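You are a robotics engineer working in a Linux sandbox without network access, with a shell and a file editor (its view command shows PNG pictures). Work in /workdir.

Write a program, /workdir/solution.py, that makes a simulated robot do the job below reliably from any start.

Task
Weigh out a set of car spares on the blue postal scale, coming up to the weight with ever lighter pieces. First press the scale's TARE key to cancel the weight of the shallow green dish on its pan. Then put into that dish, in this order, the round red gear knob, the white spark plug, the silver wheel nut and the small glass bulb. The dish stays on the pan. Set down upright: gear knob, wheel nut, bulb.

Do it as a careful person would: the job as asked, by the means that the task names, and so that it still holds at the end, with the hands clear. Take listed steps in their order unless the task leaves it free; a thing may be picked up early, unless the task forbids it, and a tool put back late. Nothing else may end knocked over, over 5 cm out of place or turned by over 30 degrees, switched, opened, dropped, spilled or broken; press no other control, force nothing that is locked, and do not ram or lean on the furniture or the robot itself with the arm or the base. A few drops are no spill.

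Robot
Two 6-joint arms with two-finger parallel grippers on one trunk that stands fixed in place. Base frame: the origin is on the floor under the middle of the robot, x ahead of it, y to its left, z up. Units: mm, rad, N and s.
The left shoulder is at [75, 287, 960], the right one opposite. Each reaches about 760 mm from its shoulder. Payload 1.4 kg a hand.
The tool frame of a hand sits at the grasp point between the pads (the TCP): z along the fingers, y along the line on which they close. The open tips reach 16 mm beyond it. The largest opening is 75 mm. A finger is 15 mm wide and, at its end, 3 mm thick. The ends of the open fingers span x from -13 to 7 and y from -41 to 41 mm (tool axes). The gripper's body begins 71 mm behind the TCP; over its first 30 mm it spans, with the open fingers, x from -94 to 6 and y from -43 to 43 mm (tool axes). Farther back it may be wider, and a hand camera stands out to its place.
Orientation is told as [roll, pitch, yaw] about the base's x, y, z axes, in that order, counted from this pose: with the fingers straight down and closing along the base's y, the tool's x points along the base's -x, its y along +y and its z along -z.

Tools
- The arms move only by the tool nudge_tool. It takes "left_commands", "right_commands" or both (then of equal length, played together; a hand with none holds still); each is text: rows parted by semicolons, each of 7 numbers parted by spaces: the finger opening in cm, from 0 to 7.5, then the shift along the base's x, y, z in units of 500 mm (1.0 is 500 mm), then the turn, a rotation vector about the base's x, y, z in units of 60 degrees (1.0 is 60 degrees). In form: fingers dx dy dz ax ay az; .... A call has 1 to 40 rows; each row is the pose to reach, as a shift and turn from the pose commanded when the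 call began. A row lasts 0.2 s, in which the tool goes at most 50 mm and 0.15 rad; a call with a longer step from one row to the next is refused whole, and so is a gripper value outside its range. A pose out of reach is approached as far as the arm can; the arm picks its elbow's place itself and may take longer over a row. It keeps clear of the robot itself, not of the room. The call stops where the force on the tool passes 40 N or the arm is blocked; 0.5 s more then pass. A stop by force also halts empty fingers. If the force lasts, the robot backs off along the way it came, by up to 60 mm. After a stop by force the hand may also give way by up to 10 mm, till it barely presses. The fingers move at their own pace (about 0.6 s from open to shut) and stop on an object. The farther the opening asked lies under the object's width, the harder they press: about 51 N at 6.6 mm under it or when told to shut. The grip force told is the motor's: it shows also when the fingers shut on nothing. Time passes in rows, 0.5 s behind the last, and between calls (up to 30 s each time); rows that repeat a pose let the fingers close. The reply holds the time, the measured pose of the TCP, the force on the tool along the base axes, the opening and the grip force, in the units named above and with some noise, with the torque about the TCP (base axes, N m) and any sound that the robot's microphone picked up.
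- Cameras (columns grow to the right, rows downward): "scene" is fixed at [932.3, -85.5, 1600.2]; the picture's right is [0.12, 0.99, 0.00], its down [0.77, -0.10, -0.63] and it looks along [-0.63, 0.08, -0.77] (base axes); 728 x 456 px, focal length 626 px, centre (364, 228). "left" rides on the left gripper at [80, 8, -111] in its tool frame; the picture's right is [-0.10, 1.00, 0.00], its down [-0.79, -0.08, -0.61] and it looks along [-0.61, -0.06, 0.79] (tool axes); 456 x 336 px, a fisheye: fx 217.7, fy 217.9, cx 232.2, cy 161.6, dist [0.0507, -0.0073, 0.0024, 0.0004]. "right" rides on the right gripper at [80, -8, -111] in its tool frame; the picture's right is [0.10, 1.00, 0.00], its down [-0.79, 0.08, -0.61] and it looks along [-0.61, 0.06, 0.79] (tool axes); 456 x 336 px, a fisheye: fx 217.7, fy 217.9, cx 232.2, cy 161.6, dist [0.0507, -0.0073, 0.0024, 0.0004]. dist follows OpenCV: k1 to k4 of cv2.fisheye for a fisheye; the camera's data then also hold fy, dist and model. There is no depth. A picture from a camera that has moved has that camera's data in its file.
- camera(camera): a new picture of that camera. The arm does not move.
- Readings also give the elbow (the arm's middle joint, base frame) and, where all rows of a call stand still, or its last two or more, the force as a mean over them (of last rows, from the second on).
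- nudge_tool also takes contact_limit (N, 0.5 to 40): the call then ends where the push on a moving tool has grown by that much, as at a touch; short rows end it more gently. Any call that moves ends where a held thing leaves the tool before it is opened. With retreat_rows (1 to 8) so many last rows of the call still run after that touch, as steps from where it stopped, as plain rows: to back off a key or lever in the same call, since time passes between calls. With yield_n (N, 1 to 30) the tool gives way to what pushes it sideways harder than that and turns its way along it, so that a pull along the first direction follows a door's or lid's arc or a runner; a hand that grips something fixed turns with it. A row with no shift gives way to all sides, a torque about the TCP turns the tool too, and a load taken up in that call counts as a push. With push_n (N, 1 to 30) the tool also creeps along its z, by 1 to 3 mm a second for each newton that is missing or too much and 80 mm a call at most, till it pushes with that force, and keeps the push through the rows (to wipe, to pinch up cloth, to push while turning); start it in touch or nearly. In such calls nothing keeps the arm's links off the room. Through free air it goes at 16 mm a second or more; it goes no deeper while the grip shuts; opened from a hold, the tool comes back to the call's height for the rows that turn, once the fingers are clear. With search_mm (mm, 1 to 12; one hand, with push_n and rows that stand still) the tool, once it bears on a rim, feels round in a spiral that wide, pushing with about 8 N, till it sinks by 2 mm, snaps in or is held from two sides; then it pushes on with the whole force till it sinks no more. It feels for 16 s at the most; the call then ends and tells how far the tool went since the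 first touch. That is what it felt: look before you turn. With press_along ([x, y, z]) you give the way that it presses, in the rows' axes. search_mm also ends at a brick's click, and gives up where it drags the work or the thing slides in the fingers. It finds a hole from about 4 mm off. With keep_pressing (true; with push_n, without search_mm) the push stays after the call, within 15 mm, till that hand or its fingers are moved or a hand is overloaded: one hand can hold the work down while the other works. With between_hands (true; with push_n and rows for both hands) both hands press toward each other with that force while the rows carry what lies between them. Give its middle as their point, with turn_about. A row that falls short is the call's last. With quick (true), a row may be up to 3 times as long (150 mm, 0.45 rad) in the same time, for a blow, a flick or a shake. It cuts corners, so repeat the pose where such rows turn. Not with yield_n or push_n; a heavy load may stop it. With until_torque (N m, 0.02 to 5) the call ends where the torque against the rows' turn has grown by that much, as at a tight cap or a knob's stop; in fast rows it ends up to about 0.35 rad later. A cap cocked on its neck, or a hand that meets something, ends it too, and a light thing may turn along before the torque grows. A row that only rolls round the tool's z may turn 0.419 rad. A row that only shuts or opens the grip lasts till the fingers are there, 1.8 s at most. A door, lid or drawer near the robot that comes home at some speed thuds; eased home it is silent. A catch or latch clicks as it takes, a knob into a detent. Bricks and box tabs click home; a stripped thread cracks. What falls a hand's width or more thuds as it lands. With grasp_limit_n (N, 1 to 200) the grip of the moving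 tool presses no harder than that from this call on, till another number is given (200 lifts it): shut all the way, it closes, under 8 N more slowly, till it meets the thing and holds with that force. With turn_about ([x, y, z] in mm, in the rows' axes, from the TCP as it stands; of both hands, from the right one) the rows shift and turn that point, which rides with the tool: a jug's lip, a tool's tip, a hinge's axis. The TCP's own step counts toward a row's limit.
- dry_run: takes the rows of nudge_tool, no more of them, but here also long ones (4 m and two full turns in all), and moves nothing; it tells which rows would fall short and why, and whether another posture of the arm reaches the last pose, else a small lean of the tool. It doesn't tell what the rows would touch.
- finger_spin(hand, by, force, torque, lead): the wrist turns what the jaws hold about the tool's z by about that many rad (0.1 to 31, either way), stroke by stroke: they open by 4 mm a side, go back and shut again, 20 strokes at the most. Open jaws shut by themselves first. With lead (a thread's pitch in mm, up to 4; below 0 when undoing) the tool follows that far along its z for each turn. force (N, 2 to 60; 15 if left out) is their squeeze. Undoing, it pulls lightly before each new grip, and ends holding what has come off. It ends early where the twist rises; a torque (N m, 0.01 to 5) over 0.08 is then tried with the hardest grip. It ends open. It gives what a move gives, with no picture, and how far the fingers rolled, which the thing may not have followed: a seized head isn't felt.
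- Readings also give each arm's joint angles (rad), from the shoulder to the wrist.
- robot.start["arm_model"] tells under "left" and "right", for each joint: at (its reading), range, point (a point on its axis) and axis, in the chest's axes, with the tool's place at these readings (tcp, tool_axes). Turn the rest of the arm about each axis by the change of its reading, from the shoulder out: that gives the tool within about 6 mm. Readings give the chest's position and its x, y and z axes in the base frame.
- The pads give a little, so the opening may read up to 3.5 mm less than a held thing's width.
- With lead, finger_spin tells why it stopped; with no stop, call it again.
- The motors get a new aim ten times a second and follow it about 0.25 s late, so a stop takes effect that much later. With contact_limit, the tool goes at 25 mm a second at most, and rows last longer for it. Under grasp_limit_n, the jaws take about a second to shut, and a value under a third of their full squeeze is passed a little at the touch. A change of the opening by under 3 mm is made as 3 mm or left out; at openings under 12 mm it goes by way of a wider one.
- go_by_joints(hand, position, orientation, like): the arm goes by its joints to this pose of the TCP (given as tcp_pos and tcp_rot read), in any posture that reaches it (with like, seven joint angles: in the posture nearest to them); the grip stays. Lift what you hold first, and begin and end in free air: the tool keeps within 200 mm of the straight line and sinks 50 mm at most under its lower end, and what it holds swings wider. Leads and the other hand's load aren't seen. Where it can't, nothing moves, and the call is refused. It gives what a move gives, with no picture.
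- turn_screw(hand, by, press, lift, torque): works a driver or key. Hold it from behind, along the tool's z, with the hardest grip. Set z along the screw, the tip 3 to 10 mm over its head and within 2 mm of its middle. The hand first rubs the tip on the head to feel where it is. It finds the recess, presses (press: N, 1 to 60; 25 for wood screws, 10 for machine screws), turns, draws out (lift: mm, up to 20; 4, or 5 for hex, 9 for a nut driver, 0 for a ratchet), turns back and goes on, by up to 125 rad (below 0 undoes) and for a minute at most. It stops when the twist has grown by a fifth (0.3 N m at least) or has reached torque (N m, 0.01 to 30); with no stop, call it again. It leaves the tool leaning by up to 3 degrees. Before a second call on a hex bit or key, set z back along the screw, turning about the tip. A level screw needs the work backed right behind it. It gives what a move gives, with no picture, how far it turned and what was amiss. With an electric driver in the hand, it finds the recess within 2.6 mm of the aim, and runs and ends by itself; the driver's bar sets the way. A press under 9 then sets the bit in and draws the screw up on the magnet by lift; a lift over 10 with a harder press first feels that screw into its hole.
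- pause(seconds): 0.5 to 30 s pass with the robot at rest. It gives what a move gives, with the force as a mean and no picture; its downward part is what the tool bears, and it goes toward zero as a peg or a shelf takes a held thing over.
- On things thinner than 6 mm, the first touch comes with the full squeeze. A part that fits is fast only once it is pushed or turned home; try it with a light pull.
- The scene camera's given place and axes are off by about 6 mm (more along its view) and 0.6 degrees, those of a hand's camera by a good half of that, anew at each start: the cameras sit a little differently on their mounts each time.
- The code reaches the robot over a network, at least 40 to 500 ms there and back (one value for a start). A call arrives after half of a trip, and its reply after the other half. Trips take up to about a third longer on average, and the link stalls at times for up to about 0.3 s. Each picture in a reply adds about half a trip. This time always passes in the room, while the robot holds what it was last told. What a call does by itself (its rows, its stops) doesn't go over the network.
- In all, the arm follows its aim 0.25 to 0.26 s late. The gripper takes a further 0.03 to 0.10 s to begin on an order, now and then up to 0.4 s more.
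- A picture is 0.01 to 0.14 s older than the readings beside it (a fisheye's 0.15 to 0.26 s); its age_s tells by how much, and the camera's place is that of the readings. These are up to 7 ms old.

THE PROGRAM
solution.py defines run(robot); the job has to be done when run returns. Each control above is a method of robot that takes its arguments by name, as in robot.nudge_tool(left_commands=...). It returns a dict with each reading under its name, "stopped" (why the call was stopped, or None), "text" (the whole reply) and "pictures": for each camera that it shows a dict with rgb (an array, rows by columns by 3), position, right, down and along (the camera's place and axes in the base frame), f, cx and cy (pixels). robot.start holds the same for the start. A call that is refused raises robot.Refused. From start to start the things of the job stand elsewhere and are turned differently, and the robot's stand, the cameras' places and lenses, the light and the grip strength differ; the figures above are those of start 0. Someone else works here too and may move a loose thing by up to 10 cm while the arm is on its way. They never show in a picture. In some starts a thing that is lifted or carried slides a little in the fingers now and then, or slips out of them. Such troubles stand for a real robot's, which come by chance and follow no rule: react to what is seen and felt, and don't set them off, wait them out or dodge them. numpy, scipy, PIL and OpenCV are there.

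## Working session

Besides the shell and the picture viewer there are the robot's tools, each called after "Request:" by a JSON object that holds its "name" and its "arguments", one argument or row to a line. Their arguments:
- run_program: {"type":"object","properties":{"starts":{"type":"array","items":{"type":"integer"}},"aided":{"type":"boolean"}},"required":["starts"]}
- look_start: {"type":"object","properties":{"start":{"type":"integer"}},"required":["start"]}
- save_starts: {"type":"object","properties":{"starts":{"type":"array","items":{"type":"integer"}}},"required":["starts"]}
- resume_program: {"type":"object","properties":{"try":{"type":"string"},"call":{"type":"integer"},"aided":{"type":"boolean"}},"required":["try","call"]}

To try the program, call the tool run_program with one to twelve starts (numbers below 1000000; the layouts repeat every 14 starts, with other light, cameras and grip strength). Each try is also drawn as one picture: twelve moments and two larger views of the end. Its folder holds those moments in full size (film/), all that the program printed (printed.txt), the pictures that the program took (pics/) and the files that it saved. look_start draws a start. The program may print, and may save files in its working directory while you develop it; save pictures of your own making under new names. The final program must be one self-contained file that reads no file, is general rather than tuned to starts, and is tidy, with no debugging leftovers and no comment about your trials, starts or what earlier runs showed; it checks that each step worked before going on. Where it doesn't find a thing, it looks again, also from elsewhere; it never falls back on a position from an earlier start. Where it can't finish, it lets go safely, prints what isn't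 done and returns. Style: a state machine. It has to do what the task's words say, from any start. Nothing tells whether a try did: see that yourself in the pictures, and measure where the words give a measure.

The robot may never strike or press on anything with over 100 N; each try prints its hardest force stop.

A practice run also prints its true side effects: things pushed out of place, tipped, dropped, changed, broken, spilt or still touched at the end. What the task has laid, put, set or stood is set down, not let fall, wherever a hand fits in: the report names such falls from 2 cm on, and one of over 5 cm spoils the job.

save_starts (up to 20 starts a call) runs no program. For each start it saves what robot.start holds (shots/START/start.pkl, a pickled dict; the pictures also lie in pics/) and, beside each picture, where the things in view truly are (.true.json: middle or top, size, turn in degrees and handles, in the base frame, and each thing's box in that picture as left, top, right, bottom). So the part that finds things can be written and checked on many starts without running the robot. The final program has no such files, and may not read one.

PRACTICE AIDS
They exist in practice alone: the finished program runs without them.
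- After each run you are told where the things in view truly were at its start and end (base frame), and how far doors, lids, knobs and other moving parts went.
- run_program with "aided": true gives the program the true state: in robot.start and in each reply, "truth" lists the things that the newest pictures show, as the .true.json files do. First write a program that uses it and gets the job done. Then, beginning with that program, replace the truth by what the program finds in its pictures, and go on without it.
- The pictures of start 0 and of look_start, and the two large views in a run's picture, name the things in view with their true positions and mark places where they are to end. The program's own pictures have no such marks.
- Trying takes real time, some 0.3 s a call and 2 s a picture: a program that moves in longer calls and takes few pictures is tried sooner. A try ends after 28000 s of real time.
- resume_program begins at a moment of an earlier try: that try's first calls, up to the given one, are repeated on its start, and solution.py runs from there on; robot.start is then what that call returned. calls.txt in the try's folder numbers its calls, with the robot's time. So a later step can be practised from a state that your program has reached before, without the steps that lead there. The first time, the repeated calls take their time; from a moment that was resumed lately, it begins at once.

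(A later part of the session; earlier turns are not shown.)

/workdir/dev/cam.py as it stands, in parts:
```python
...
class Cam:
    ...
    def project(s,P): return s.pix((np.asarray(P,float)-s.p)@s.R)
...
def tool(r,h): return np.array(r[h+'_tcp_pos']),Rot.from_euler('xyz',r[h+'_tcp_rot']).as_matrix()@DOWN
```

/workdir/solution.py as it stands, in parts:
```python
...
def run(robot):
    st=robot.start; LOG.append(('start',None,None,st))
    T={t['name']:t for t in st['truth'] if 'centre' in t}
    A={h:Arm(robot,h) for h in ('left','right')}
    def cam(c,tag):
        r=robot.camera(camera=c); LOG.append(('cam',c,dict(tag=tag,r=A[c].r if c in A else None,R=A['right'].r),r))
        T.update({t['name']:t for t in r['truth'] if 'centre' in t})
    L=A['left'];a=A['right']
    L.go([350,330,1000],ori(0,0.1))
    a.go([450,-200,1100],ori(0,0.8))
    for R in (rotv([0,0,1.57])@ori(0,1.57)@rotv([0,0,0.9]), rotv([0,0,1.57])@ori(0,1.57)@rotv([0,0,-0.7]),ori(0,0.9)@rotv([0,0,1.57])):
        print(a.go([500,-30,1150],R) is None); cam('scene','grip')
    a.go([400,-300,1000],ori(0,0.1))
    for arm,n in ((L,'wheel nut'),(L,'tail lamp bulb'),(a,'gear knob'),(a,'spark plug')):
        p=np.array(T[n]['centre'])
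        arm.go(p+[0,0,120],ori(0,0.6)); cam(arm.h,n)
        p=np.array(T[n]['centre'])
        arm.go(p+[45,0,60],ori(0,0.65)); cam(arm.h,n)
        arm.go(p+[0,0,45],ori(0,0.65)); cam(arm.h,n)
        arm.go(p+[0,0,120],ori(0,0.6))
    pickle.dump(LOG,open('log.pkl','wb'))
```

View /tmp/a.png

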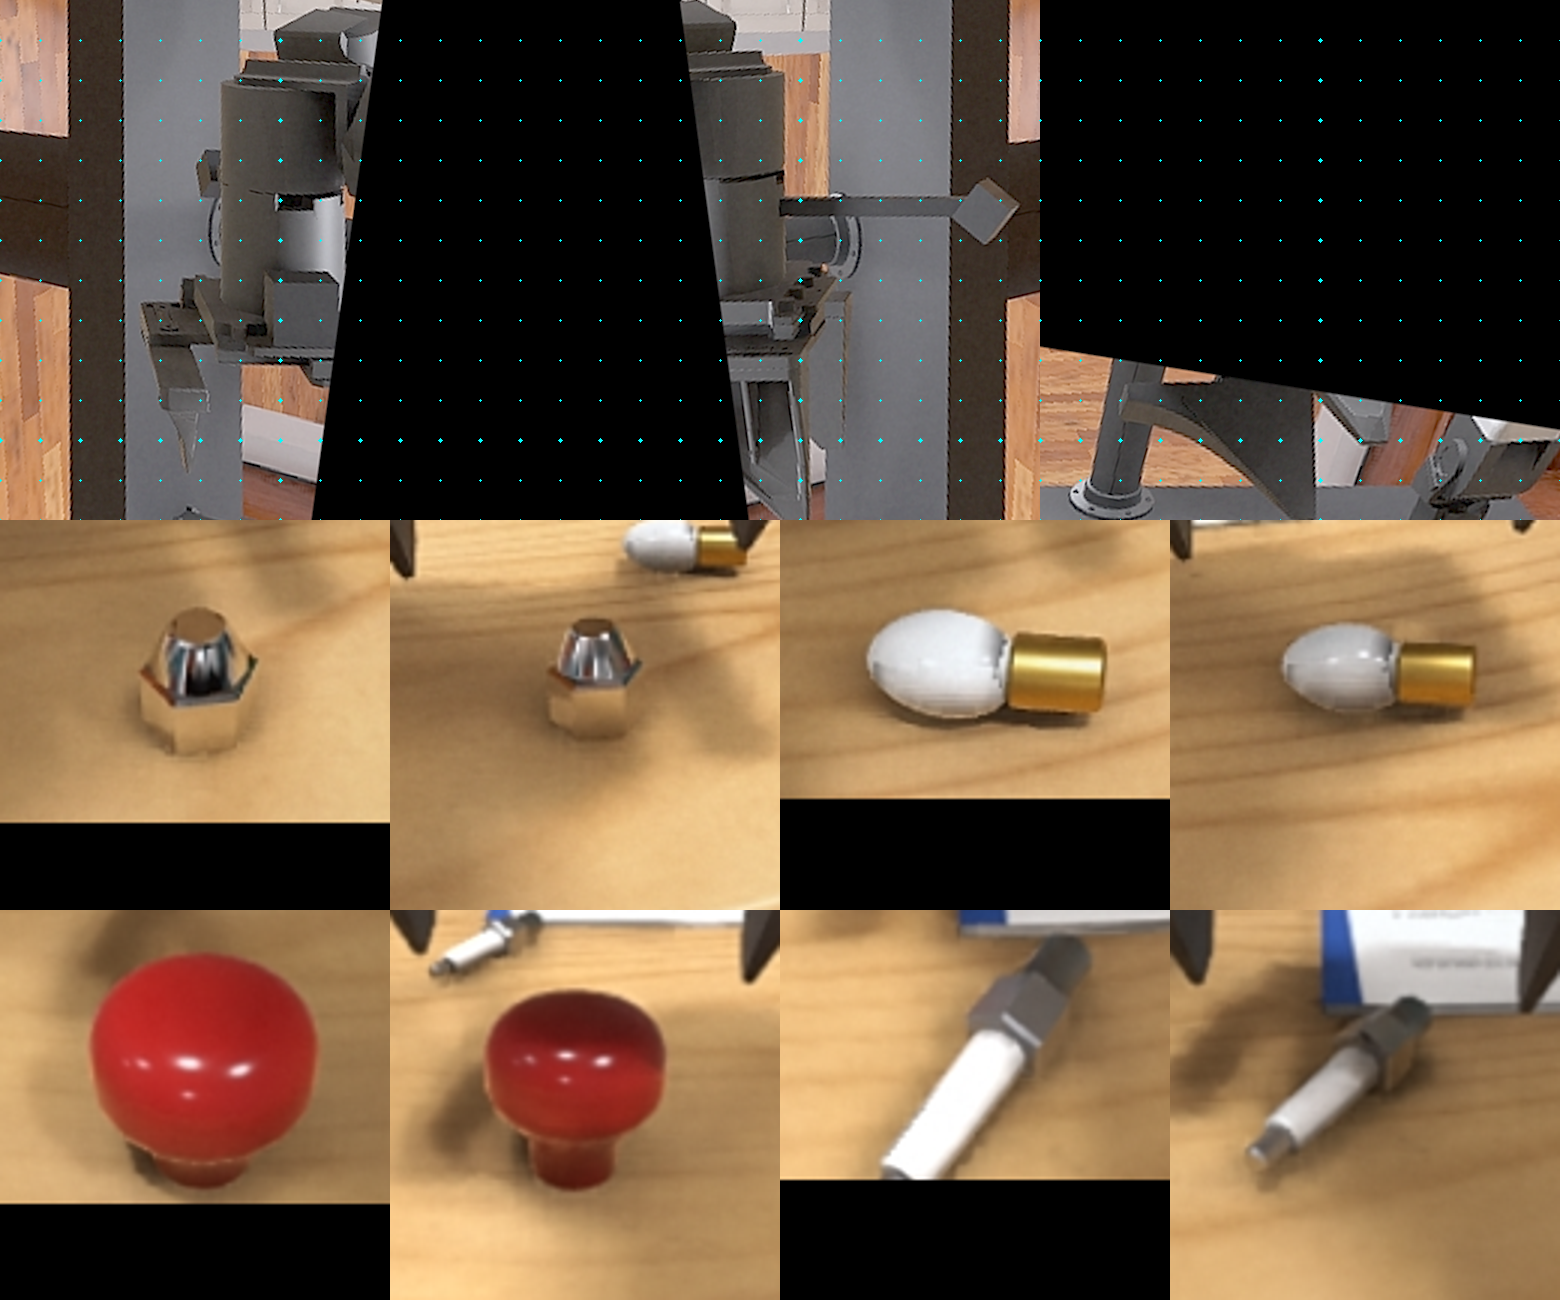

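```bash
cd /workdir; cat > dev/fit0.py <<'EOF'
import numpy as np, cv2
from cam import *
def rotv(v): return Rot.from_rotvec(v).as_matrix()
def logR(R): return Rot.from_matrix(R).as_rotvec()
def rz(a): return rotv([0,0,a])
def slab(cx,cy,hx,hy,z0,z1,r=0):
    P=[]
    for k,(sx,sy) in enumerate(((1,1),(-1,1),(-1,-1),(1,-1))):
        for a in (np.linspace(0,np.pi/2,5) if r else [0]):
            a+=k*np.pi/2
            for z in {z0,z1}: P.append([cx+sx*(hx-r)+r*np.cos(a),cy+sy*(hy-r)+r*np.sin(a),z])
    return np.array(P)
def lathe(prof,n=24,ph=0):
    a=np.arange(n)*2*np.pi/n+ph
    return np.array([[r*np.cos(t),r*np.sin(t),z] for z,r in prof for t in a])
def outline(C,pieces,step=2.5):
    """world points on the silhouette, and pixel normals"""
    X=[(P-C.p)@C.R for P in pieces]
    m=np.vstack(X); m=(m/np.linalg.norm(m,axis=1)[:,None]).mean(0); m/=np.linalg.norm(m)
    u=np.cross(m,[0,1,0]);u/=np.linalg.norm(u); B=np.array([u,np.cross(m,u),m]).T
    def g(x): y=x@B; return (y[:,:2]/np.maximum(y[:,2:],1)*300).astype(np.float32)
    H=[];S=[];T=[]
    for x,P in zip(X,pieces):
        i=cv2.convexHull(g(x),returnPoints=False)[:,0]; H.append(g(x[i]))
        Q=np.vstack([P[i],P[i[:1]]]); uv=C.project(Q); L=np.r_[0,np.cumsum(np.linalg.norm(np.diff(uv,axis=0),axis=1)+1e-6)]
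        t=np.arange(step/2,L[-1],step); f=lambda t:np.stack([np.interp(t,L,Q[:,k],period=L[-1]) for k in range(3)],1)
        S.append(f(t)); T.append(C.project(f(t+.5))-C.project(f(t-.5)))
    keep=[np.array([all(cv2.pointPolygonTest(h,(float(a),float(b)),True)<-0.3 for k,h in enumerate(H) if k!=j) for a,b in g((s-C.p)@C.R)],bool) for j,s in enumerate(S)]
    S=np.vstack([s[k] for s,k in zip(S,keep)]);T=np.vstack([s[k] for s,k in zip(T,keep)])
    N=np.stack([T[:,1],-T[:,0]],1); N/=np.linalg.norm(N,axis=1)[:,None]+1e-9
    return S,N
def edges(F,uv,N,L,free):
    t=np.arange(-L-3,L+3.01,0.5); P=(uv[:,None]+N[:,None]*t[None,:,None]).astype(np.float32)
    v=cv2.remap(F,P[...,0],P[...,1],cv2.INTER_LINEAR)
    ok=cv2.remap(free,P[...,0],P[...,1],cv2.INTER_NEAREST)[:,len(t)//2-6:len(t)//2+7].min(1)>0
    k=np.arange(-6,7)*0.5; k=-k*np.exp(-k*k/2/1.0**2); k/=k[k>0].sum()
    r=cv2.filter2D(v,-1,k[None].astype(np.float32))[:,5:-5]; t=t[5:-5]
    i=np.argmax(r[:,1:-1],1)+1; n=np.arange(len(i)); a,b,c=r[n,i-1],r[n,i],r[n,i+1]
    ok&=(b>=a)&(b>=c)
    return t[i]+0.25*(a-c)/np.minimum(a-2*b+c,-1e-6),np.where(ok,b,0)
def feats(rgb):
    R,G,B=[rgb[...,i].astype(np.float32) for i in range(3)]
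    return dict(green=G-(R*0.65+B*0.35),red=R-1.6*G+0.3*B,dark=-np.minimum(B,130))
def freemask(rgb,hand):
    m=np.ones(rgb.shape[:2],np.uint8)
    if hand:
        cv2.fillPoly(m,[np.array([[165,115],[185,120],[185,235],[275,235],[275,120],[295,115],[375,215],[375,336],[75,336],[75,215]])],0)
        yy,xx=np.mgrid[:336,:456]; m[np.hypot(xx-232,yy-162)>225]=0
    m[:2]=0;m[-2:]=0;m[:,:2]=0;m[:,-2:]=0
    return m
def fitcam(C,things,free,Ls=(16,16,10,6,4,2,2,2),prior=None):
    p0,R0=C.p.copy(),C.R.copy(); x=np.zeros(6)
    def setx(x): C.p=p0+x[:3]; C.R=rotv(x[3:]/200)@R0
    for L in Ls:
        S=[];N=[];d=[]
        for pieces,F,thr in things:
            s,n=outline(C,pieces)
            if len(s)<3: continue
            e,w=edges(F,C.project(s),n,L,free); k=w>thr
            S.append(s[k]);N.append(n[k]);d.append(e[k])
        S=np.vstack(S);N=np.vstack(N);d=np.concatenate(d); uv=C.project(S)
        if len(d)<10: return None
        J=np.zeros((len(d),6))
        for j in range(6):
            y=x.copy();y[j]+=0.1;setx(y);J[:,j]=((C.project(S)-uv)*N).sum(1)*10
        dx=np.zeros(6); Pr=np.eye(6)*(0.02 if L>5 else 0.002)*(1 if prior is None else prior)
        for _ in range(8):
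            r=d-J@dx; w=1/(1+(r/max(0.4,L/5))**2)
            dx=np.linalg.solve(J.T@(J*w[:,None])+Pr,J.T@(w*d)-Pr@x)
        x=x+dx;setx(x)
    return np.sqrt(np.sum(w*r*r)/w.sum()),w.sum(),np.linalg.inv(J.T@(J*w[:,None])+Pr)
DISH=slab(0,0,85,60,816,828,7)
def place(P,t,z=0): return P@rz(np.radians(t['yaw'])).T+[t['centre'][0],t['centre'][1],z]
EOF
python3 - <<'EOF'
import sys;sys.path.insert(0,'dev')
from fit0 import *
import pickle,glob
from PIL import Image
np.set_printoptions(suppress=True,linewidth=200,precision=1)
ims=[]
for f in sorted(glob.glob('runs/004*/log.pkl')):
  log=pickle.load(open(f,'rb'))
  D=[t for t in log[0][3]['truth'] if t['name']=='coin dish' and 'centre' in t][0]
  for k,h,c,r in log:
    if k=='cam' and c['tag'] in('coin dish','postal scale tare key'):
        C=Cam(r['pictures'][h]); p0,R0=C.p.copy(),C.R.copy(); F=feats(C.rgb); fr=freemask(C.rgb,1)
        o=fitcam(C,[([place(DISH,D)],F['green'],6)],fr)
        if o is None or o[1]<100 or o[0]>0.35: continue
        if len(ims)<4 and c['tag']!='coin dish' or len(ims) in(1,3):
            a,b=np.meshgrid(np.arange(-120,120,1/3.),np.arange(-160,-60,1/3.))
            uv=C.project(place(np.stack([b,a,0*a+806],-1),D)).astype(np.float32)
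            im=cv2.remap(C.rgb,uv[...,0],uv[...,1],cv2.INTER_CUBIC)
            for g in range(0,720,30):
                for hh in range(0,300,30): cv2.circle(im,(g,hh),2 if g==360 or hh==180 else 1,(255,255,0),-1)
            ims.append(im)
        p,R=tool(c['r'],h); dR=C.R@R0.T; tp=C.p+dR@(p-p0)
        print(f[9:16],h[0],'%.2f %d'%o[:2],'rot tool',np.degrees(R.T@logR(dR)),'rot base',np.degrees(logR(dR)),'tcp base',tp-p,'tool',R.T@(tp-p))
Image.fromarray(np.vstack([np.hstack(ims[:2]),np.hstack(ims[2:4])])).save('/tmp/a.png')
EOF
```

```text
start0/ r 0.16 143 rot tool [-0.1 -1.2 -2.6] rot base [-0.1 -1.4  2.5] tcp base [0.7 4.3 4.4] tool [-4.2  3.3 -3.1]
start0/ r 0.20 136 rot tool [ 0.4 -0.7 -2.7] rot base [-0.9 -1.3  2.3] tcp base [0.6 1.  5.4] tool [-3.3  0.6 -4.4]
start0/ r 0.20 138 rot tool [-0.  -0.8 -2.8] rot base [-0.4 -1.3  2.5] tcp base [-0.1  2.5  5.5] tool [-3.7  1.9 -4.3]
start0/ r 0.19 120 rot tool [-0.3 -1.1 -2.8] rot base [-0.3 -1.4  2.6] tcp base [-1.4  1.7  6.7] tool [-2.5  2.1 -6.2]
start0/ l 0.21 114 rot tool [-0.5  0.2 -1.7] rot base [0.1 0.2 1.8] tcp base [-4.6  9.5 -3.4] tool [10.6  3.  -0.3]
start0/ l 0.22 114 rot tool [ 0.1  0.2 -1.7] rot base [-0.3  0.6  1.6] tcp base [-4.9  9.2 -1.2] tool [10.1  2.7 -1.7]
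start0/ l 0.21 125 rot tool [ 0.7  0.4 -1.8] rot base [-0.9  1.   1.5] tcp base [-3.1 10.1 -0.2] tool [ 7.9  6.5 -2.7]
start0/ l 0.25 108 rot tool [ 0.1  0.8 -1.7] rot base [-0.2  1.1  1.5] tcp base [-5.5 10.6 -0.1] tool [ 9.6  5.5 -4.6]
start0/ l 0.25 109 rot tool [-0.2  0.6 -1.8] rot base [-0.4  0.8  1.7] tcp base [-5.4 10.4 -0.6] tool [ 8.6  7.2 -3.5]
start0/ l 0.22 101 rot tool [ 0.3  0.4 -2. ] rot base [-0.7  0.9  1.7] tcp base [-5.5 10.2  2.5] tool [ 8.1  5.6 -6.6]
start12 r 0.19 113 rot tool [-2.3 -0.8  1.6] rot base [2.2 1.9 0.1] tcp base [-2.2 -5.6  1.1] tool [ 3.9 -1.3 -4.5]
start12 r 0.23 102 rot tool [-2.1 -0.6  1.6] rot base [ 2.   1.9 -0. ] tcp base [-2.9 -5.6  0.1] tool [ 4.9 -0.7 -3.9]
start12 r 0.23 137 rot tool [-2.2 -0.6  1.3] rot base [1.4 2.1 0.6] tcp base [-5.6 -6.4  1.2] tool [ 4.9  3.  -6.4]
start12 r 0.23 117 rot tool [-2.3 -0.9  1.5] rot base [2.2 1.8 0.4] tcp base [-4.9 -5.6 -0.7] tool [ 6.   1.1 -4.3]
start12 l 0.23 126 rot tool [-0.1 -3.8 -0.8] rot base [-1.4 -3.6  0.8] tcp base [-3.3 -2.  -4.5] tool [ 2.2 -3.2  4.5]
start12 l 0.19 114 rot tool [ 0.  -2.7 -0.8] rot base [-1.3 -2.5  0.7] tcp base [-2.1 -4.  -0.3] tool [ 0.4 -4.5  0.2]
start12 l 0.24 122 rot tool [ 2.1 -3.6 -0.9] rot base [-2.3 -3.6  0.1] tcp base [-3.4  6.7  4. ] tool [ 1.8  6.7 -4.9]
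start12 l 0.24 115 rot tool [ 1.4 -3.2 -0.9] rot base [-1.7 -3.2  0.2] tcp base [-3.3  6.1  5.2] tool [ 0.9  6.1 -6.1]
start12 l 0.17 121 rot tool [ 0.3 -0.7 -0.8] rot base [ 0.  -0.9  0.6] tcp base [-1.6 -2.4  7.2] tool [-0.4 -0.6 -7.7]
start12 l 0.24 108 rot tool [ 1.6 -3.  -0.9] rot base [-1.6 -3.2  0.1] tcp base [-3.9  7.4  6.5] tool [ 0.   7.7 -7.2]
start22 r 0.16 142 rot tool [ 2.4  0.1 -3.2] rot base [-3.  -1.9  1.9] tcp base [-2.4  3.2  7.2] tool [-2.8  4.1 -6.6]
start22 r 0.18 142 rot tool [ 2.4  0.3 -3.1] rot base [-3.1 -1.7  1.8] tcp base [-2.1  2.8  7.5] tool [-3.1  3.4 -6.9]
start22 r 0.19 130 rot tool [ 2.7 -0.7 -3. ] rot base [-3.3 -2.   1.6] tcp base [-1.4  2.1  5.6] tool [-1.8  2.4 -5.4]
start22 r 0.14 121 rot tool [ 2.5 -0.  -2.9] rot base [-2.9 -1.8  1.5] tcp base [-2.8  1.4  9.4] tool [-2.5  2.6 -9.2]
start22 l 0.24 102 rot tool [ 1.2 -1.7 -3.9] rot base [-2.8  0.2  3.4] tcp base [-2.8 -3.1 -4.1] tool [ 1.  -4.2  4. ]
start22 l 0.21 134 rot tool [ 1.5 -0.8 -3.7] rot base [-2.7  0.7  3. ] tcp base [ 0.8 -4.   1. ] tool [-2.8 -3.1 -0.1]
start22 l 0.27 116 rot tool [ 1.8 -1.  -3.6] rot base [-3.3  0.7  2.5] tcp base [-0.4 -2.8  1.8] tool [-1.7 -2.6 -1.2]
start22 l 0.28 115 rot tool [ 1.9 -1.3 -3.8] rot base [-3.4  1.1  2.6] tcp base [-1.2 -2.3  1.9] tool [-1.3 -2.5 -1.5]
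start22 l 0.26 102 rot tool [ 1.8 -1.  -3.7] rot base [-3.3  0.6  2.5] tcp base [-1.2 -2.   4.5] tool [-1.8 -2.4 -4.1]
start5/ r 0.19 126 rot tool [ 1.4  2.6 -0. ] rot base [-2.3  1.7 -0.7] tcp base [-7.6 -7.7 -7.6] tool [12.8 -2.9  1.5]
start5/ r 0.20 113 rot tool [ 1.9  2.6 -0.3] rot base [-2.8  1.4 -0.7] tcp base [-3.  -6.6 -5.3] tool [ 7.8 -4.2  1.7]
start5/ r 0.20 132 rot tool [ 1.9  1.4 -0.4] rot base [-2.1  0.9 -0.7] tcp base [-3.2 -6.5 -7.1] tool [ 7.7 -5.5  3.5]
start5/ r 0.20 109 rot tool [ 1.3  2.4 -0. ] rot base [-2.2  1.6 -0.5] tcp base [-7.  -6.1 -4.1] tool [ 9.9 -2.1  0.2]
start5/ l 0.23 119 rot tool [-0.  -2.3  2.6] rot base [-0.6 -2.5 -2.4] tcp base [-6.8  3.9  4.9] tool [ 4.9 -1.3 -7.7]
start5/ l 0.24 123 rot tool [ 0.5 -1.1  3. ] rot base [ 0.4 -1.5 -2.8] tcp base [-10.7   5.7   5.2] tool [  8.    0.  -10.5]
start5/ l 0.24 115 rot tool [ 0.6 -1.4  2.7] rot base [-0.1 -1.5 -2.7] tcp base [-10.3   5.6   5.9] tool [  8.1   0.2 -10.3]
start5/ l 0.29 109 rot tool [ 1.5 -0.5  1.7] rot base [ 0.2 -0.5 -2.3] tcp base [-12.1  -1.8  -0.1] tool [ 8.9  4.2 -7.2]
start7/ r 0.16 123 rot tool [0.6 4.  3.1] rot base [-1.4  3.7 -3.1] tcp base [-9.5 -9.4 -5.3] tool [13.8 -3.9  0.6]
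start7/ r 0.20 109 rot tool [0.7 4.  3.2] rot base [-1.2  3.9 -3.2] tcp base [ -4.1 -12.3  -6.5] tool [11.2 -9.   1.9]
start7/ r 0.19 138 rot tool [2.2 3.  2.8] rot base [-1.3  2.8 -3.5] tcp base [ -3.5 -10.5  -6.7] tool [ 7.5 -9.7  3.9]
start7/ r 0.21 110 rot tool [0.7 4.  3.1] rot base [-1.1  3.9 -3.2] tcp base [ -5.9 -12.   -5.1] tool [11.6 -8.4  0.3]
start7/ l 0.21 112 rot tool [-4.6 -5.   4.8] rot base [ 0.7 -7.8 -3. ] tcp base [-3.  -3.4  3.4] tool [-1.4 -4.5 -3.1]
start7/ l 0.25 101 rot tool [-4.2 -4.8  5.2] rot base [ 0.7 -7.3 -3.5] tcp base [-9.3 -8.5  6.4] tool [ -1.4 -12.5  -6.3]
start7/ l 0.18 139 rot tool [-4.8 -4.4  4.5] rot base [ 2.8 -7.1 -2.1] tcp base [-1.7 -1.8  6.9] tool [-2.6 -2.5 -6.4]
start7/ l 0.24 124 rot tool [-4.4 -4.4  5.2] rot base [ 2.6 -7.1 -2.9] tcp base [-9.6 -8.3  9.8] tool [ -1.1 -12.3 -10.2]
start7/ l 0.29 124 rot tool [-4.7 -0.6  5.9] rot base [ 1.  -6.9 -2.7] tcp base [ 1.7 -2.7  6.5] tool [-5.8  1.1 -4.2]
start7/ l 0.18 125 rot tool [-4.6 -4.4  5.1] rot base [ 3.1 -7.1 -2.6] tcp base [-10.5  -6.4  12.2] tool [ -0.3 -11.  -13.4]
```

View /tmp/a.png

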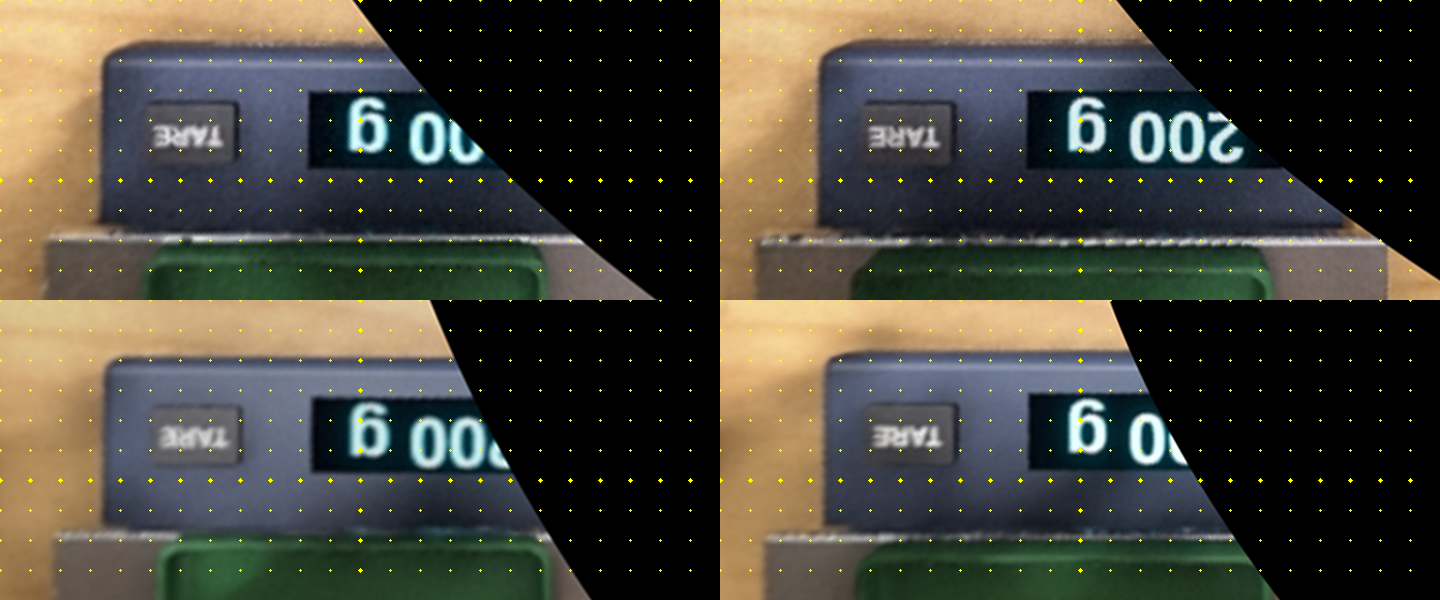

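```bash
cd /workdir; cat > dev/ba.py <<'EOF'
import sys;sys.path.insert(0,'dev')
from fit0 import *
import pickle,glob
from PIL import Image
np.set_printoptions(suppress=True,linewidth=200,precision=1)
def outline2(C,pieces,step=2.0):
    V=np.vstack(pieces); X=(V-C.p)@C.R
    m=(X/np.linalg.norm(X,axis=1)[:,None]).mean(0); m/=np.linalg.norm(m)
    u=np.cross(m,[0,1,0]);u/=np.linalg.norm(u); y=X@np.array([u,np.cross(m,u),m]).T
    if y[:,2].min()<5: return None
    G=(y[:,:2]/y[:,2:]*300).astype(np.float32); uv=C.pix(X)
    o=0;H=[];I=[];J=[];T=[];K=[]
    for k,P in enumerate(pieces):
        i=cv2.convexHull(G[o:o+len(P)],returnPoints=False)[:,0]+o; o+=len(P); H.append(G[i]); j=np.roll(i,-1)
        L=np.r_[0,np.cumsum(np.linalg.norm(uv[j]-uv[i],axis=1)+1e-6)]; t=np.arange(step/2,L[-1],step); e=np.searchsorted(L,t)-1
        I.append(i[e]);J.append(j[e]);T.append((t-L[e])/(L[e+1]-L[e]));K.append(0*e+k)
    I,J,T,K=map(np.concatenate,(I,J,T,K)); T=T[:,None]
    ys=y[I]*(1-T)+y[J]*T; g=ys[:,:2]/ys[:,2:]*300
    keep=np.array([all(cv2.pointPolygonTest(h,(a,b),True)<-1 for k,h in enumerate(H) if k!=kk) for (a,b),kk in zip(g,K)],bool)
    S=V[I]*(1-T)+V[J]*T; D=C.project(S+0.01*(V[J]-V[I]))-C.project(S)
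    N=np.stack([D[:,1],-D[:,0]],1); N/=np.linalg.norm(N,axis=1)[:,None]+1e-12
    return I[keep],J[keep],T[keep],N[keep],K[keep]
def lie(P,h): return np.stack([P[:,1],P[:,2],P[:,0]+h],1)
KZ=[18,22,26,30,34,38,42,45,47]
BZ=[-4,-2,1,4,8,12,16,19,21.5]
S0=dict(
 dish=np.array([85,60,7.]),
 disp=np.array([-117,25,13,42,806.5]),
 key=np.array([-113,-55,14,10.]),
 knob=np.array([10,10.5,15,19,21,22,22,20.5,17,12,7.]),
 plug=np.array([-41,-31,4,20,41,2.7,5,6,9,6.6]),
 bulb=np.array([-23,-5,7.7, 6,8,9.8,10.5,10.5,9.8,8,6,3.5]),
 nut=np.array([15,9.5,5.5]))
def model(n,s):
    if n=='dish': return [slab(0,0,s[0],s[1],816,828,s[2])]
    if n=='disp': return [slab(s[0],s[1],s[2],s[3],s[4],s[4])]
    if n=='key': return [slab(s[0],s[1],s[3],s[2],806,811)]
    if n=='knob': return [lathe([(780,s[0]),(798,s[1])]),lathe([(780+z,r) for z,r in zip(KZ,s[2:])]+[(828,0.5)])]
    if n=='plug': return [lie(lathe([(s[0],s[5]),(s[1],s[5])],16),789),lie(lathe([(s[1],s[6]),(s[2],s[7])],16),789),lie(lathe([(s[2],s[8]),(s[3],s[8])],6),789),lie(lathe([(s[3],s[9]),(s[4],s[9])],16),789)]
    if n=='bulb': return [lie(lathe([(s[0],s[2]),(s[1],s[2])],16),790.5),lie(lathe(list(zip(BZ,s[3:]))+[(23,0.5)],16),790.5)]
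    if n=='nut': return [lathe([(780,11.5),(780+s[0],11.5)],6),lathe([(780+s[0],s[1]),(806,s[2])],16)]
NAME=dict(dish='coin dish',disp='coin dish',key='coin dish',knob='gear knob',plug='spark plug',bulb='tail lamp bulb',nut='wheel nut')
def load(pats):
    out=[]
    for f in sorted(sum((glob.glob(p) for p in pats),[])):
        log=pickle.load(open(f,'rb')); T={t['name']:t for t in log[0][3]['truth'] if 'centre' in t}
        for k,h,c,r in log:
            if k=='cam':
                T=dict(T);T.update({t['name']:t for t in r['truth'] if 'centre' in t})
                if h!='scene': out.append(dict(run=f.split('/')[1],h=h,tag=c['tag'],r=c['r'],pic=r['pictures'][h],T=T,st=log[0][3]))
    return out
def feats2(rgb):
    F=feats(rgb); R,G,B=[rgb[...,i].astype(np.float32) for i in range(3)]
    w=(R>G*1.08)&(G>B*1.2)&(R<G*1.55)&(R>60); k=np.median(B[w]/R[w])
    F['grey']=B-k*R; F['any']=np.abs(B-k*R); F['black']=-np.minimum(R,110); F['keyc']=R-0.8*B
    return F
FE=dict(dish=('green',6),disp=('black',10),key=('keyc',4),knob=('red',12),plug=('grey',8),bulb=('any',8),nut=('grey',8))
def put(n,s,T):
    t=dict(T[NAME[n]])
    if n=='plug': t['yaw']+=180*SG[0]
    if n=='bulb': t['yaw']+=180*SG[1]
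    return [place(P,t) for P in model(n,s)]
SG=[0,0]
def draw(v,C,S,names,z=2):
    im=cv2.resize(C.rgb,None,fx=z,fy=z,interpolation=cv2.INTER_CUBIC)
    for n in names:
        P=put(n,S[n],v['T']); o=outline2(C,P)
        if o is None: continue
        V=np.vstack(P)
        for a,b in (C.project(V[o[0]]*(1-o[2])+V[o[1]]*o[2])+.5)*z-.5:
            if 0<=a<456*z-1 and 0<=b<336*z-1: im[int(b+.5),int(a+.5)]=(0,255,255)
    return im
EOF
python3 - <<'EOF'
import sys;sys.path.insert(0,'dev')
from ba import *
Vs=load(['runs/004_start0/log.pkl'])
ims=[]
for v in (Vs[1],Vs[3],Vs[14],Vs[16]):
    C=Cam(v['pic']);F=feats2(C.rgb);fr=freemask(C.rgb,1)
    print(fitcam(C,[(put(n,S0[n],v['T']),F[FE[n][0]],FE[n][1]) for n in ('dish','knob')],fr)[:2])
    ims.append(draw(v,C,S0,S0)[:420,60:860])
Image.fromarray(np.vstack([np.hstack(ims[:2]),np.hstack(ims[2:4])])).save('/tmp/a.png')
EOF
```

```text
(np.float64(0.24028422711311548), np.float64(69.07431378348056))
(np.float64(0.15863879376894355), np.float64(143.43865352104535))
(np.float64(0.21290537797076872), np.float64(114.54803933188691))
(np.float64(0.28412556637696834), np.float64(129.6072158984168))
```

View /tmp/a.png

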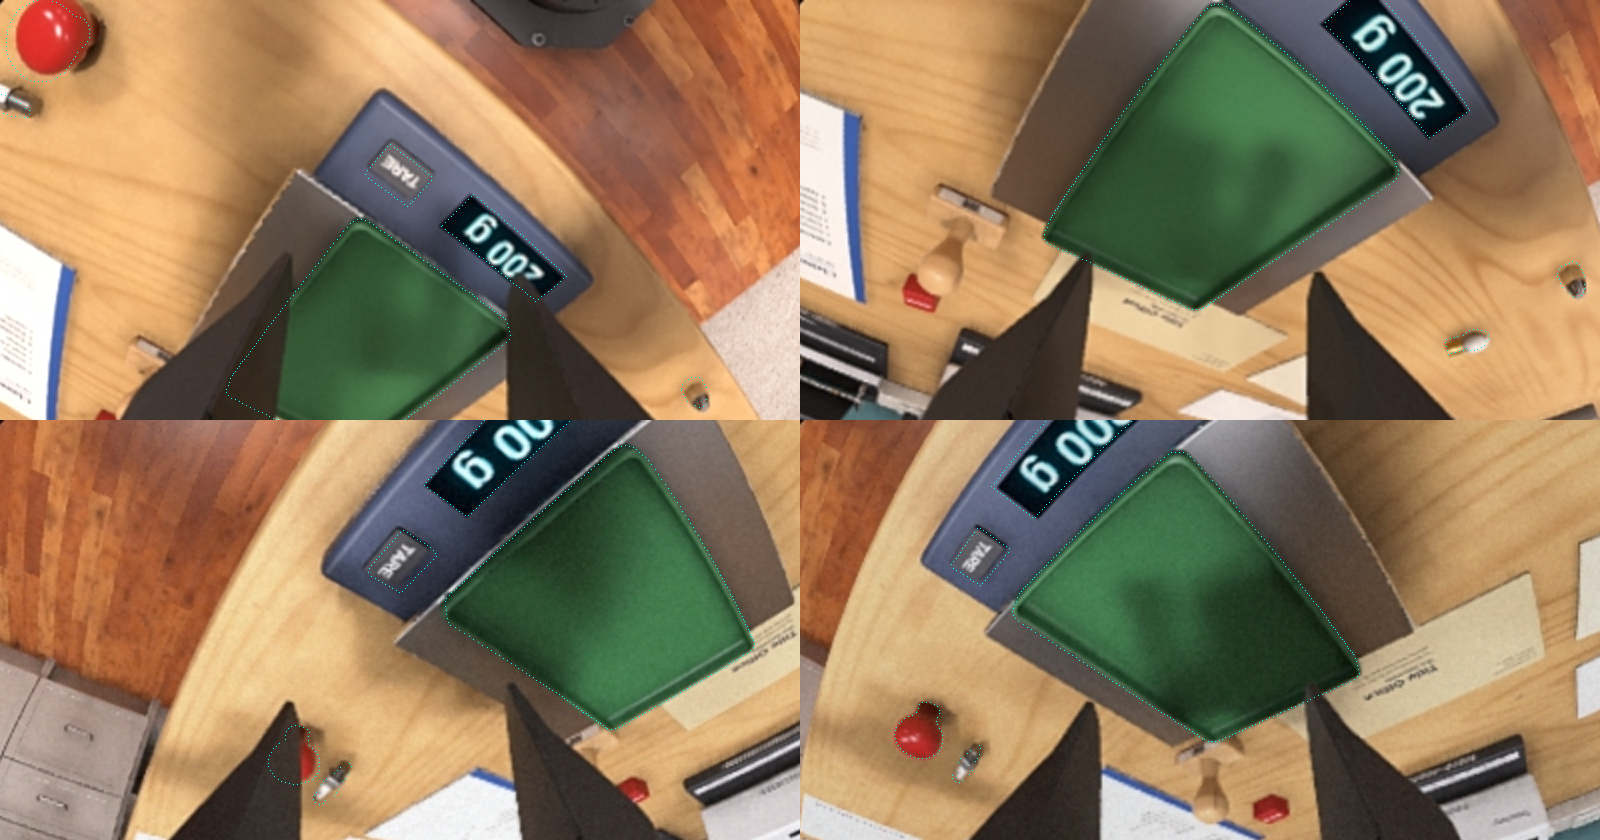

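```bash
cd /workdir; cat > dev/ba2.py <<'EOF'
import sys;sys.path.insert(0,'dev')
from ba import *
Vs=load(['runs/004*/log.pkl','runs/005*/log.pkl'])
def setpose(v,x):
    C=v['C']; p,R=tool(v['r'],v['h']); dR=rotv(x[3:]/200); C.R=dR@v['R0']; C.p=p+x[:3]+dR@(v['p0']-p)
for v in Vs:
    C=v['C']=Cam(v['pic']); v['p0'],v['R0']=C.p.copy(),C.R.copy(); v['F']=feats2(C.rgb); v['fr']=freemask(C.rgb,1)
    o=fitcam(C,[(put(n,S0[n],v['T']),v['F'][FE[n][0]],FE[n][1]) for n in ('dish',)],v['fr']) if v['tag'] in('coin dish','postal scale tare key') else None
    p,R=tool(v['r'],v['h']); dR=C.R@v['R0'].T
    v['e']=np.r_[C.p+dR@(p-v['p0'])-p,R.T@logR(dR)*200] if o and o[1]>90 and o[0]<.35 else None
for v in Vs:
    E=[u['e'] for u in Vs if u['run']==v['run'] and u['h']==v['h'] and u['e'] is not None]
    e=np.median(E,0) if E else np.zeros(6); R=tool(v['r'],v['h'])[1]
    v['x0']=np.r_[e[:3],R@e[3:]]; v['x']=v['x0'].copy(); v['pr']=1/5**2 if E else 1/12**2
S={k:s.astype(float) for k,s in S0.items()}; off={}; m=0
for k in S: off[k]=m; m+=len(S[k])
runs=sorted({v['run'] for v in Vs}); objs=sorted(set(NAME.values())); OC=np.zeros((len(runs),len(objs),3)); M=m+OC.size
def pieces(v,n,s,oc):
    t=dict(v['T'][NAME[n]]); t['centre']=np.array(t['centre'])+[oc[0],oc[1],0]; t['yaw']+=oc[2]
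    return put(n,s,{NAME[n]:t})
if len(sys.argv)>1: SG[:]=[int(sys.argv[1]),int(sys.argv[2])]
for it,L in enumerate((14,10,8,6,4,3,2,2,2,2,2)):
    H=np.zeros((M,M));g=np.zeros(M);stat={n:[] for n in S}
    for v in Vs:
        C=v['C'];setpose(v,v['x']);A=[];B=[];d=[];ri=runs.index(v['run'])
        for n in S:
            if L>6 and n not in('dish','knob') and NAME[n]!=v['tag'] or n=='key' and L>3 or n=='disp' and L>4: continue
            oi=objs.index(NAME[n]); oc=OC[ri,oi]; P=pieces(v,n,S[n],oc); o=outline2(C,P)
            if o is None or len(o[0])<8: continue
            I,J,T,N,K=o; pts=lambda P:(lambda V:V[I]*(1-T)+V[J]*T)(np.vstack(P)); X=pts(P); uv=C.project(X)
            e,w=edges(v['F'][FE[n][0]],uv,N,L,v['fr']); k=(w>FE[n][1])
            if n=='nut': k&=K==1
            if k.sum()<5: continue
            Jc=np.zeros((len(e),6));Js=np.zeros((len(e),M))
            for j in range(6):
                y=v['x'].copy();y[j]+=.1;setpose(v,y);Jc[:,j]=((C.project(X)-uv)*N).sum(1)*10
            setpose(v,v['x'])
            if L<=4:
              for j in range(len(S[n])):
                s=S[n].copy();s[j]+=.1;Js[:,off[n]+j]=((C.project(pts(pieces(v,n,s,oc)))-uv)*N).sum(1)*10
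              for j in range(3):
                c=oc.copy();c[j]+=.1;Js[:,m+(ri*len(objs)+oi)*3+j]=((C.project(pts(pieces(v,n,S[n],c)))-uv)*N).sum(1)*10
            f=0.3 if n=='nut' else 1
            A.append(Jc[k]*f);B.append(Js[k]*f);d.append(e[k]*f);stat[n]+=list(e[k])
        if not A: v['sol']=None; continue
        A=np.vstack(A);B=np.vstack(B);d=np.concatenate(d);dx=np.zeros(6);pr=v['pr']*np.eye(6)
        for _ in range(6):
            r=d-A@dx; w=1/(1+(r/max(.4,L/5))**2)/0.5**2; Hc=A.T@(A*w[:,None]); gc=A.T@(w*d)-pr@(v['x']-v['x0']); dx=np.linalg.solve(Hc+pr,gc)
        Hi=np.linalg.inv(Hc+pr); X=A.T@(B*w[:,None]); H+=B.T@(B*w[:,None])-X.T@Hi@X; g+=B.T@(w*d)-X.T@dx
        v['sol']=(dx,Hi@X); v['H']=Hc; v['q']=(np.sqrt((w*r*r).sum()/w.sum()),w.sum()/4)
    cur=np.r_[np.concatenate([S[k]-S0[k] for k in S]),OC.ravel()]; pr=np.r_[np.full(m,1/1.5**2),np.full(OC.size,1/0.3**2)]; pr[0:2]=1000; pr[off['knob']+5]=100
    ds=np.linalg.solve(H+np.diag(pr),g-pr*cur)
    for k in S: S[k]+=ds[off[k]:off[k]+len(S[k])]
    OC+=ds[m:].reshape(OC.shape)
    for v in Vs:
        if v['sol']: v['x']+=v['sol'][0]-v['sol'][1]@ds
print({n:(len(s),round(np.median(s),2),round(np.median(np.abs(s)),2)) for n,s in stat.items()})
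for k in S: print(k,S[k])
ims=[]
for v in Vs:
    setpose(v,v['x'])
    if v['run'].startswith('005') or v['run']=='004_start0':
        n=[k for k in NAME if NAME[k]==v['tag']]
        if n and n[0]!='dish':
            u=(v['C'].project(v['T'][v['tag']]['centre'])*3).astype(int); im=Image.fromarray(draw(v,v['C'],S,S,3)).crop((u[0]-130,u[1]-130,u[0]+130,u[1]+130)); ims.append(np.array(im))
Image.fromarray(np.vstack([np.hstack(ims[i*6:i*6+6]) for i in range(len(ims)//6)])).save('/tmp/a.png')
pickle.dump([{k:v.get(k) for k in('run','h','tag','r','pic','T','st','x','H','q')} for v in Vs],open('dev/poses.pkl','wb'))
EOF
time python3 dev/ba2.py
```

```text
{'dish': (16042, np.float64(-0.04), np.float64(0.21)), 'disp': (6678, np.float64(-0.0), np.float64(0.17)), 'key': (2574, np.float64(-0.12), np.float64(0.39)), 'knob': (4100, np.float64(-0.01), np.float64(0.19)), 'plug': (2193, np.float64(-0.11), np.float64(0.56)), 'bulb': (2067, np.float64(-0.04), np.float64(0.45)), 'nut': (214, np.float64(0.04), np.float64(0.56))}
dish [84.8 59.9  4.3]
disp [-115.6   25.4   13.1   43.1  804.1]
key [-116.1  -55.5   13.     9. ]
knob [10.7 10.5 16.  20.1 20.8 21.3 21.1 19.8 16.3 10.3  4.1]
plug [-38.6 -30.7   2.9  18.8  38.8   3.3   4.4   5.8   5.3   4.5]
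bulb [-23.2  -6.7   7.1   6.4   8.2   9.7  10.   10.    9.3   7.6   5.4   2.3]
nut [15.   9.5  5.7]
real	0m30.094s
user	0m51.775s
sys	0m1.167s
```

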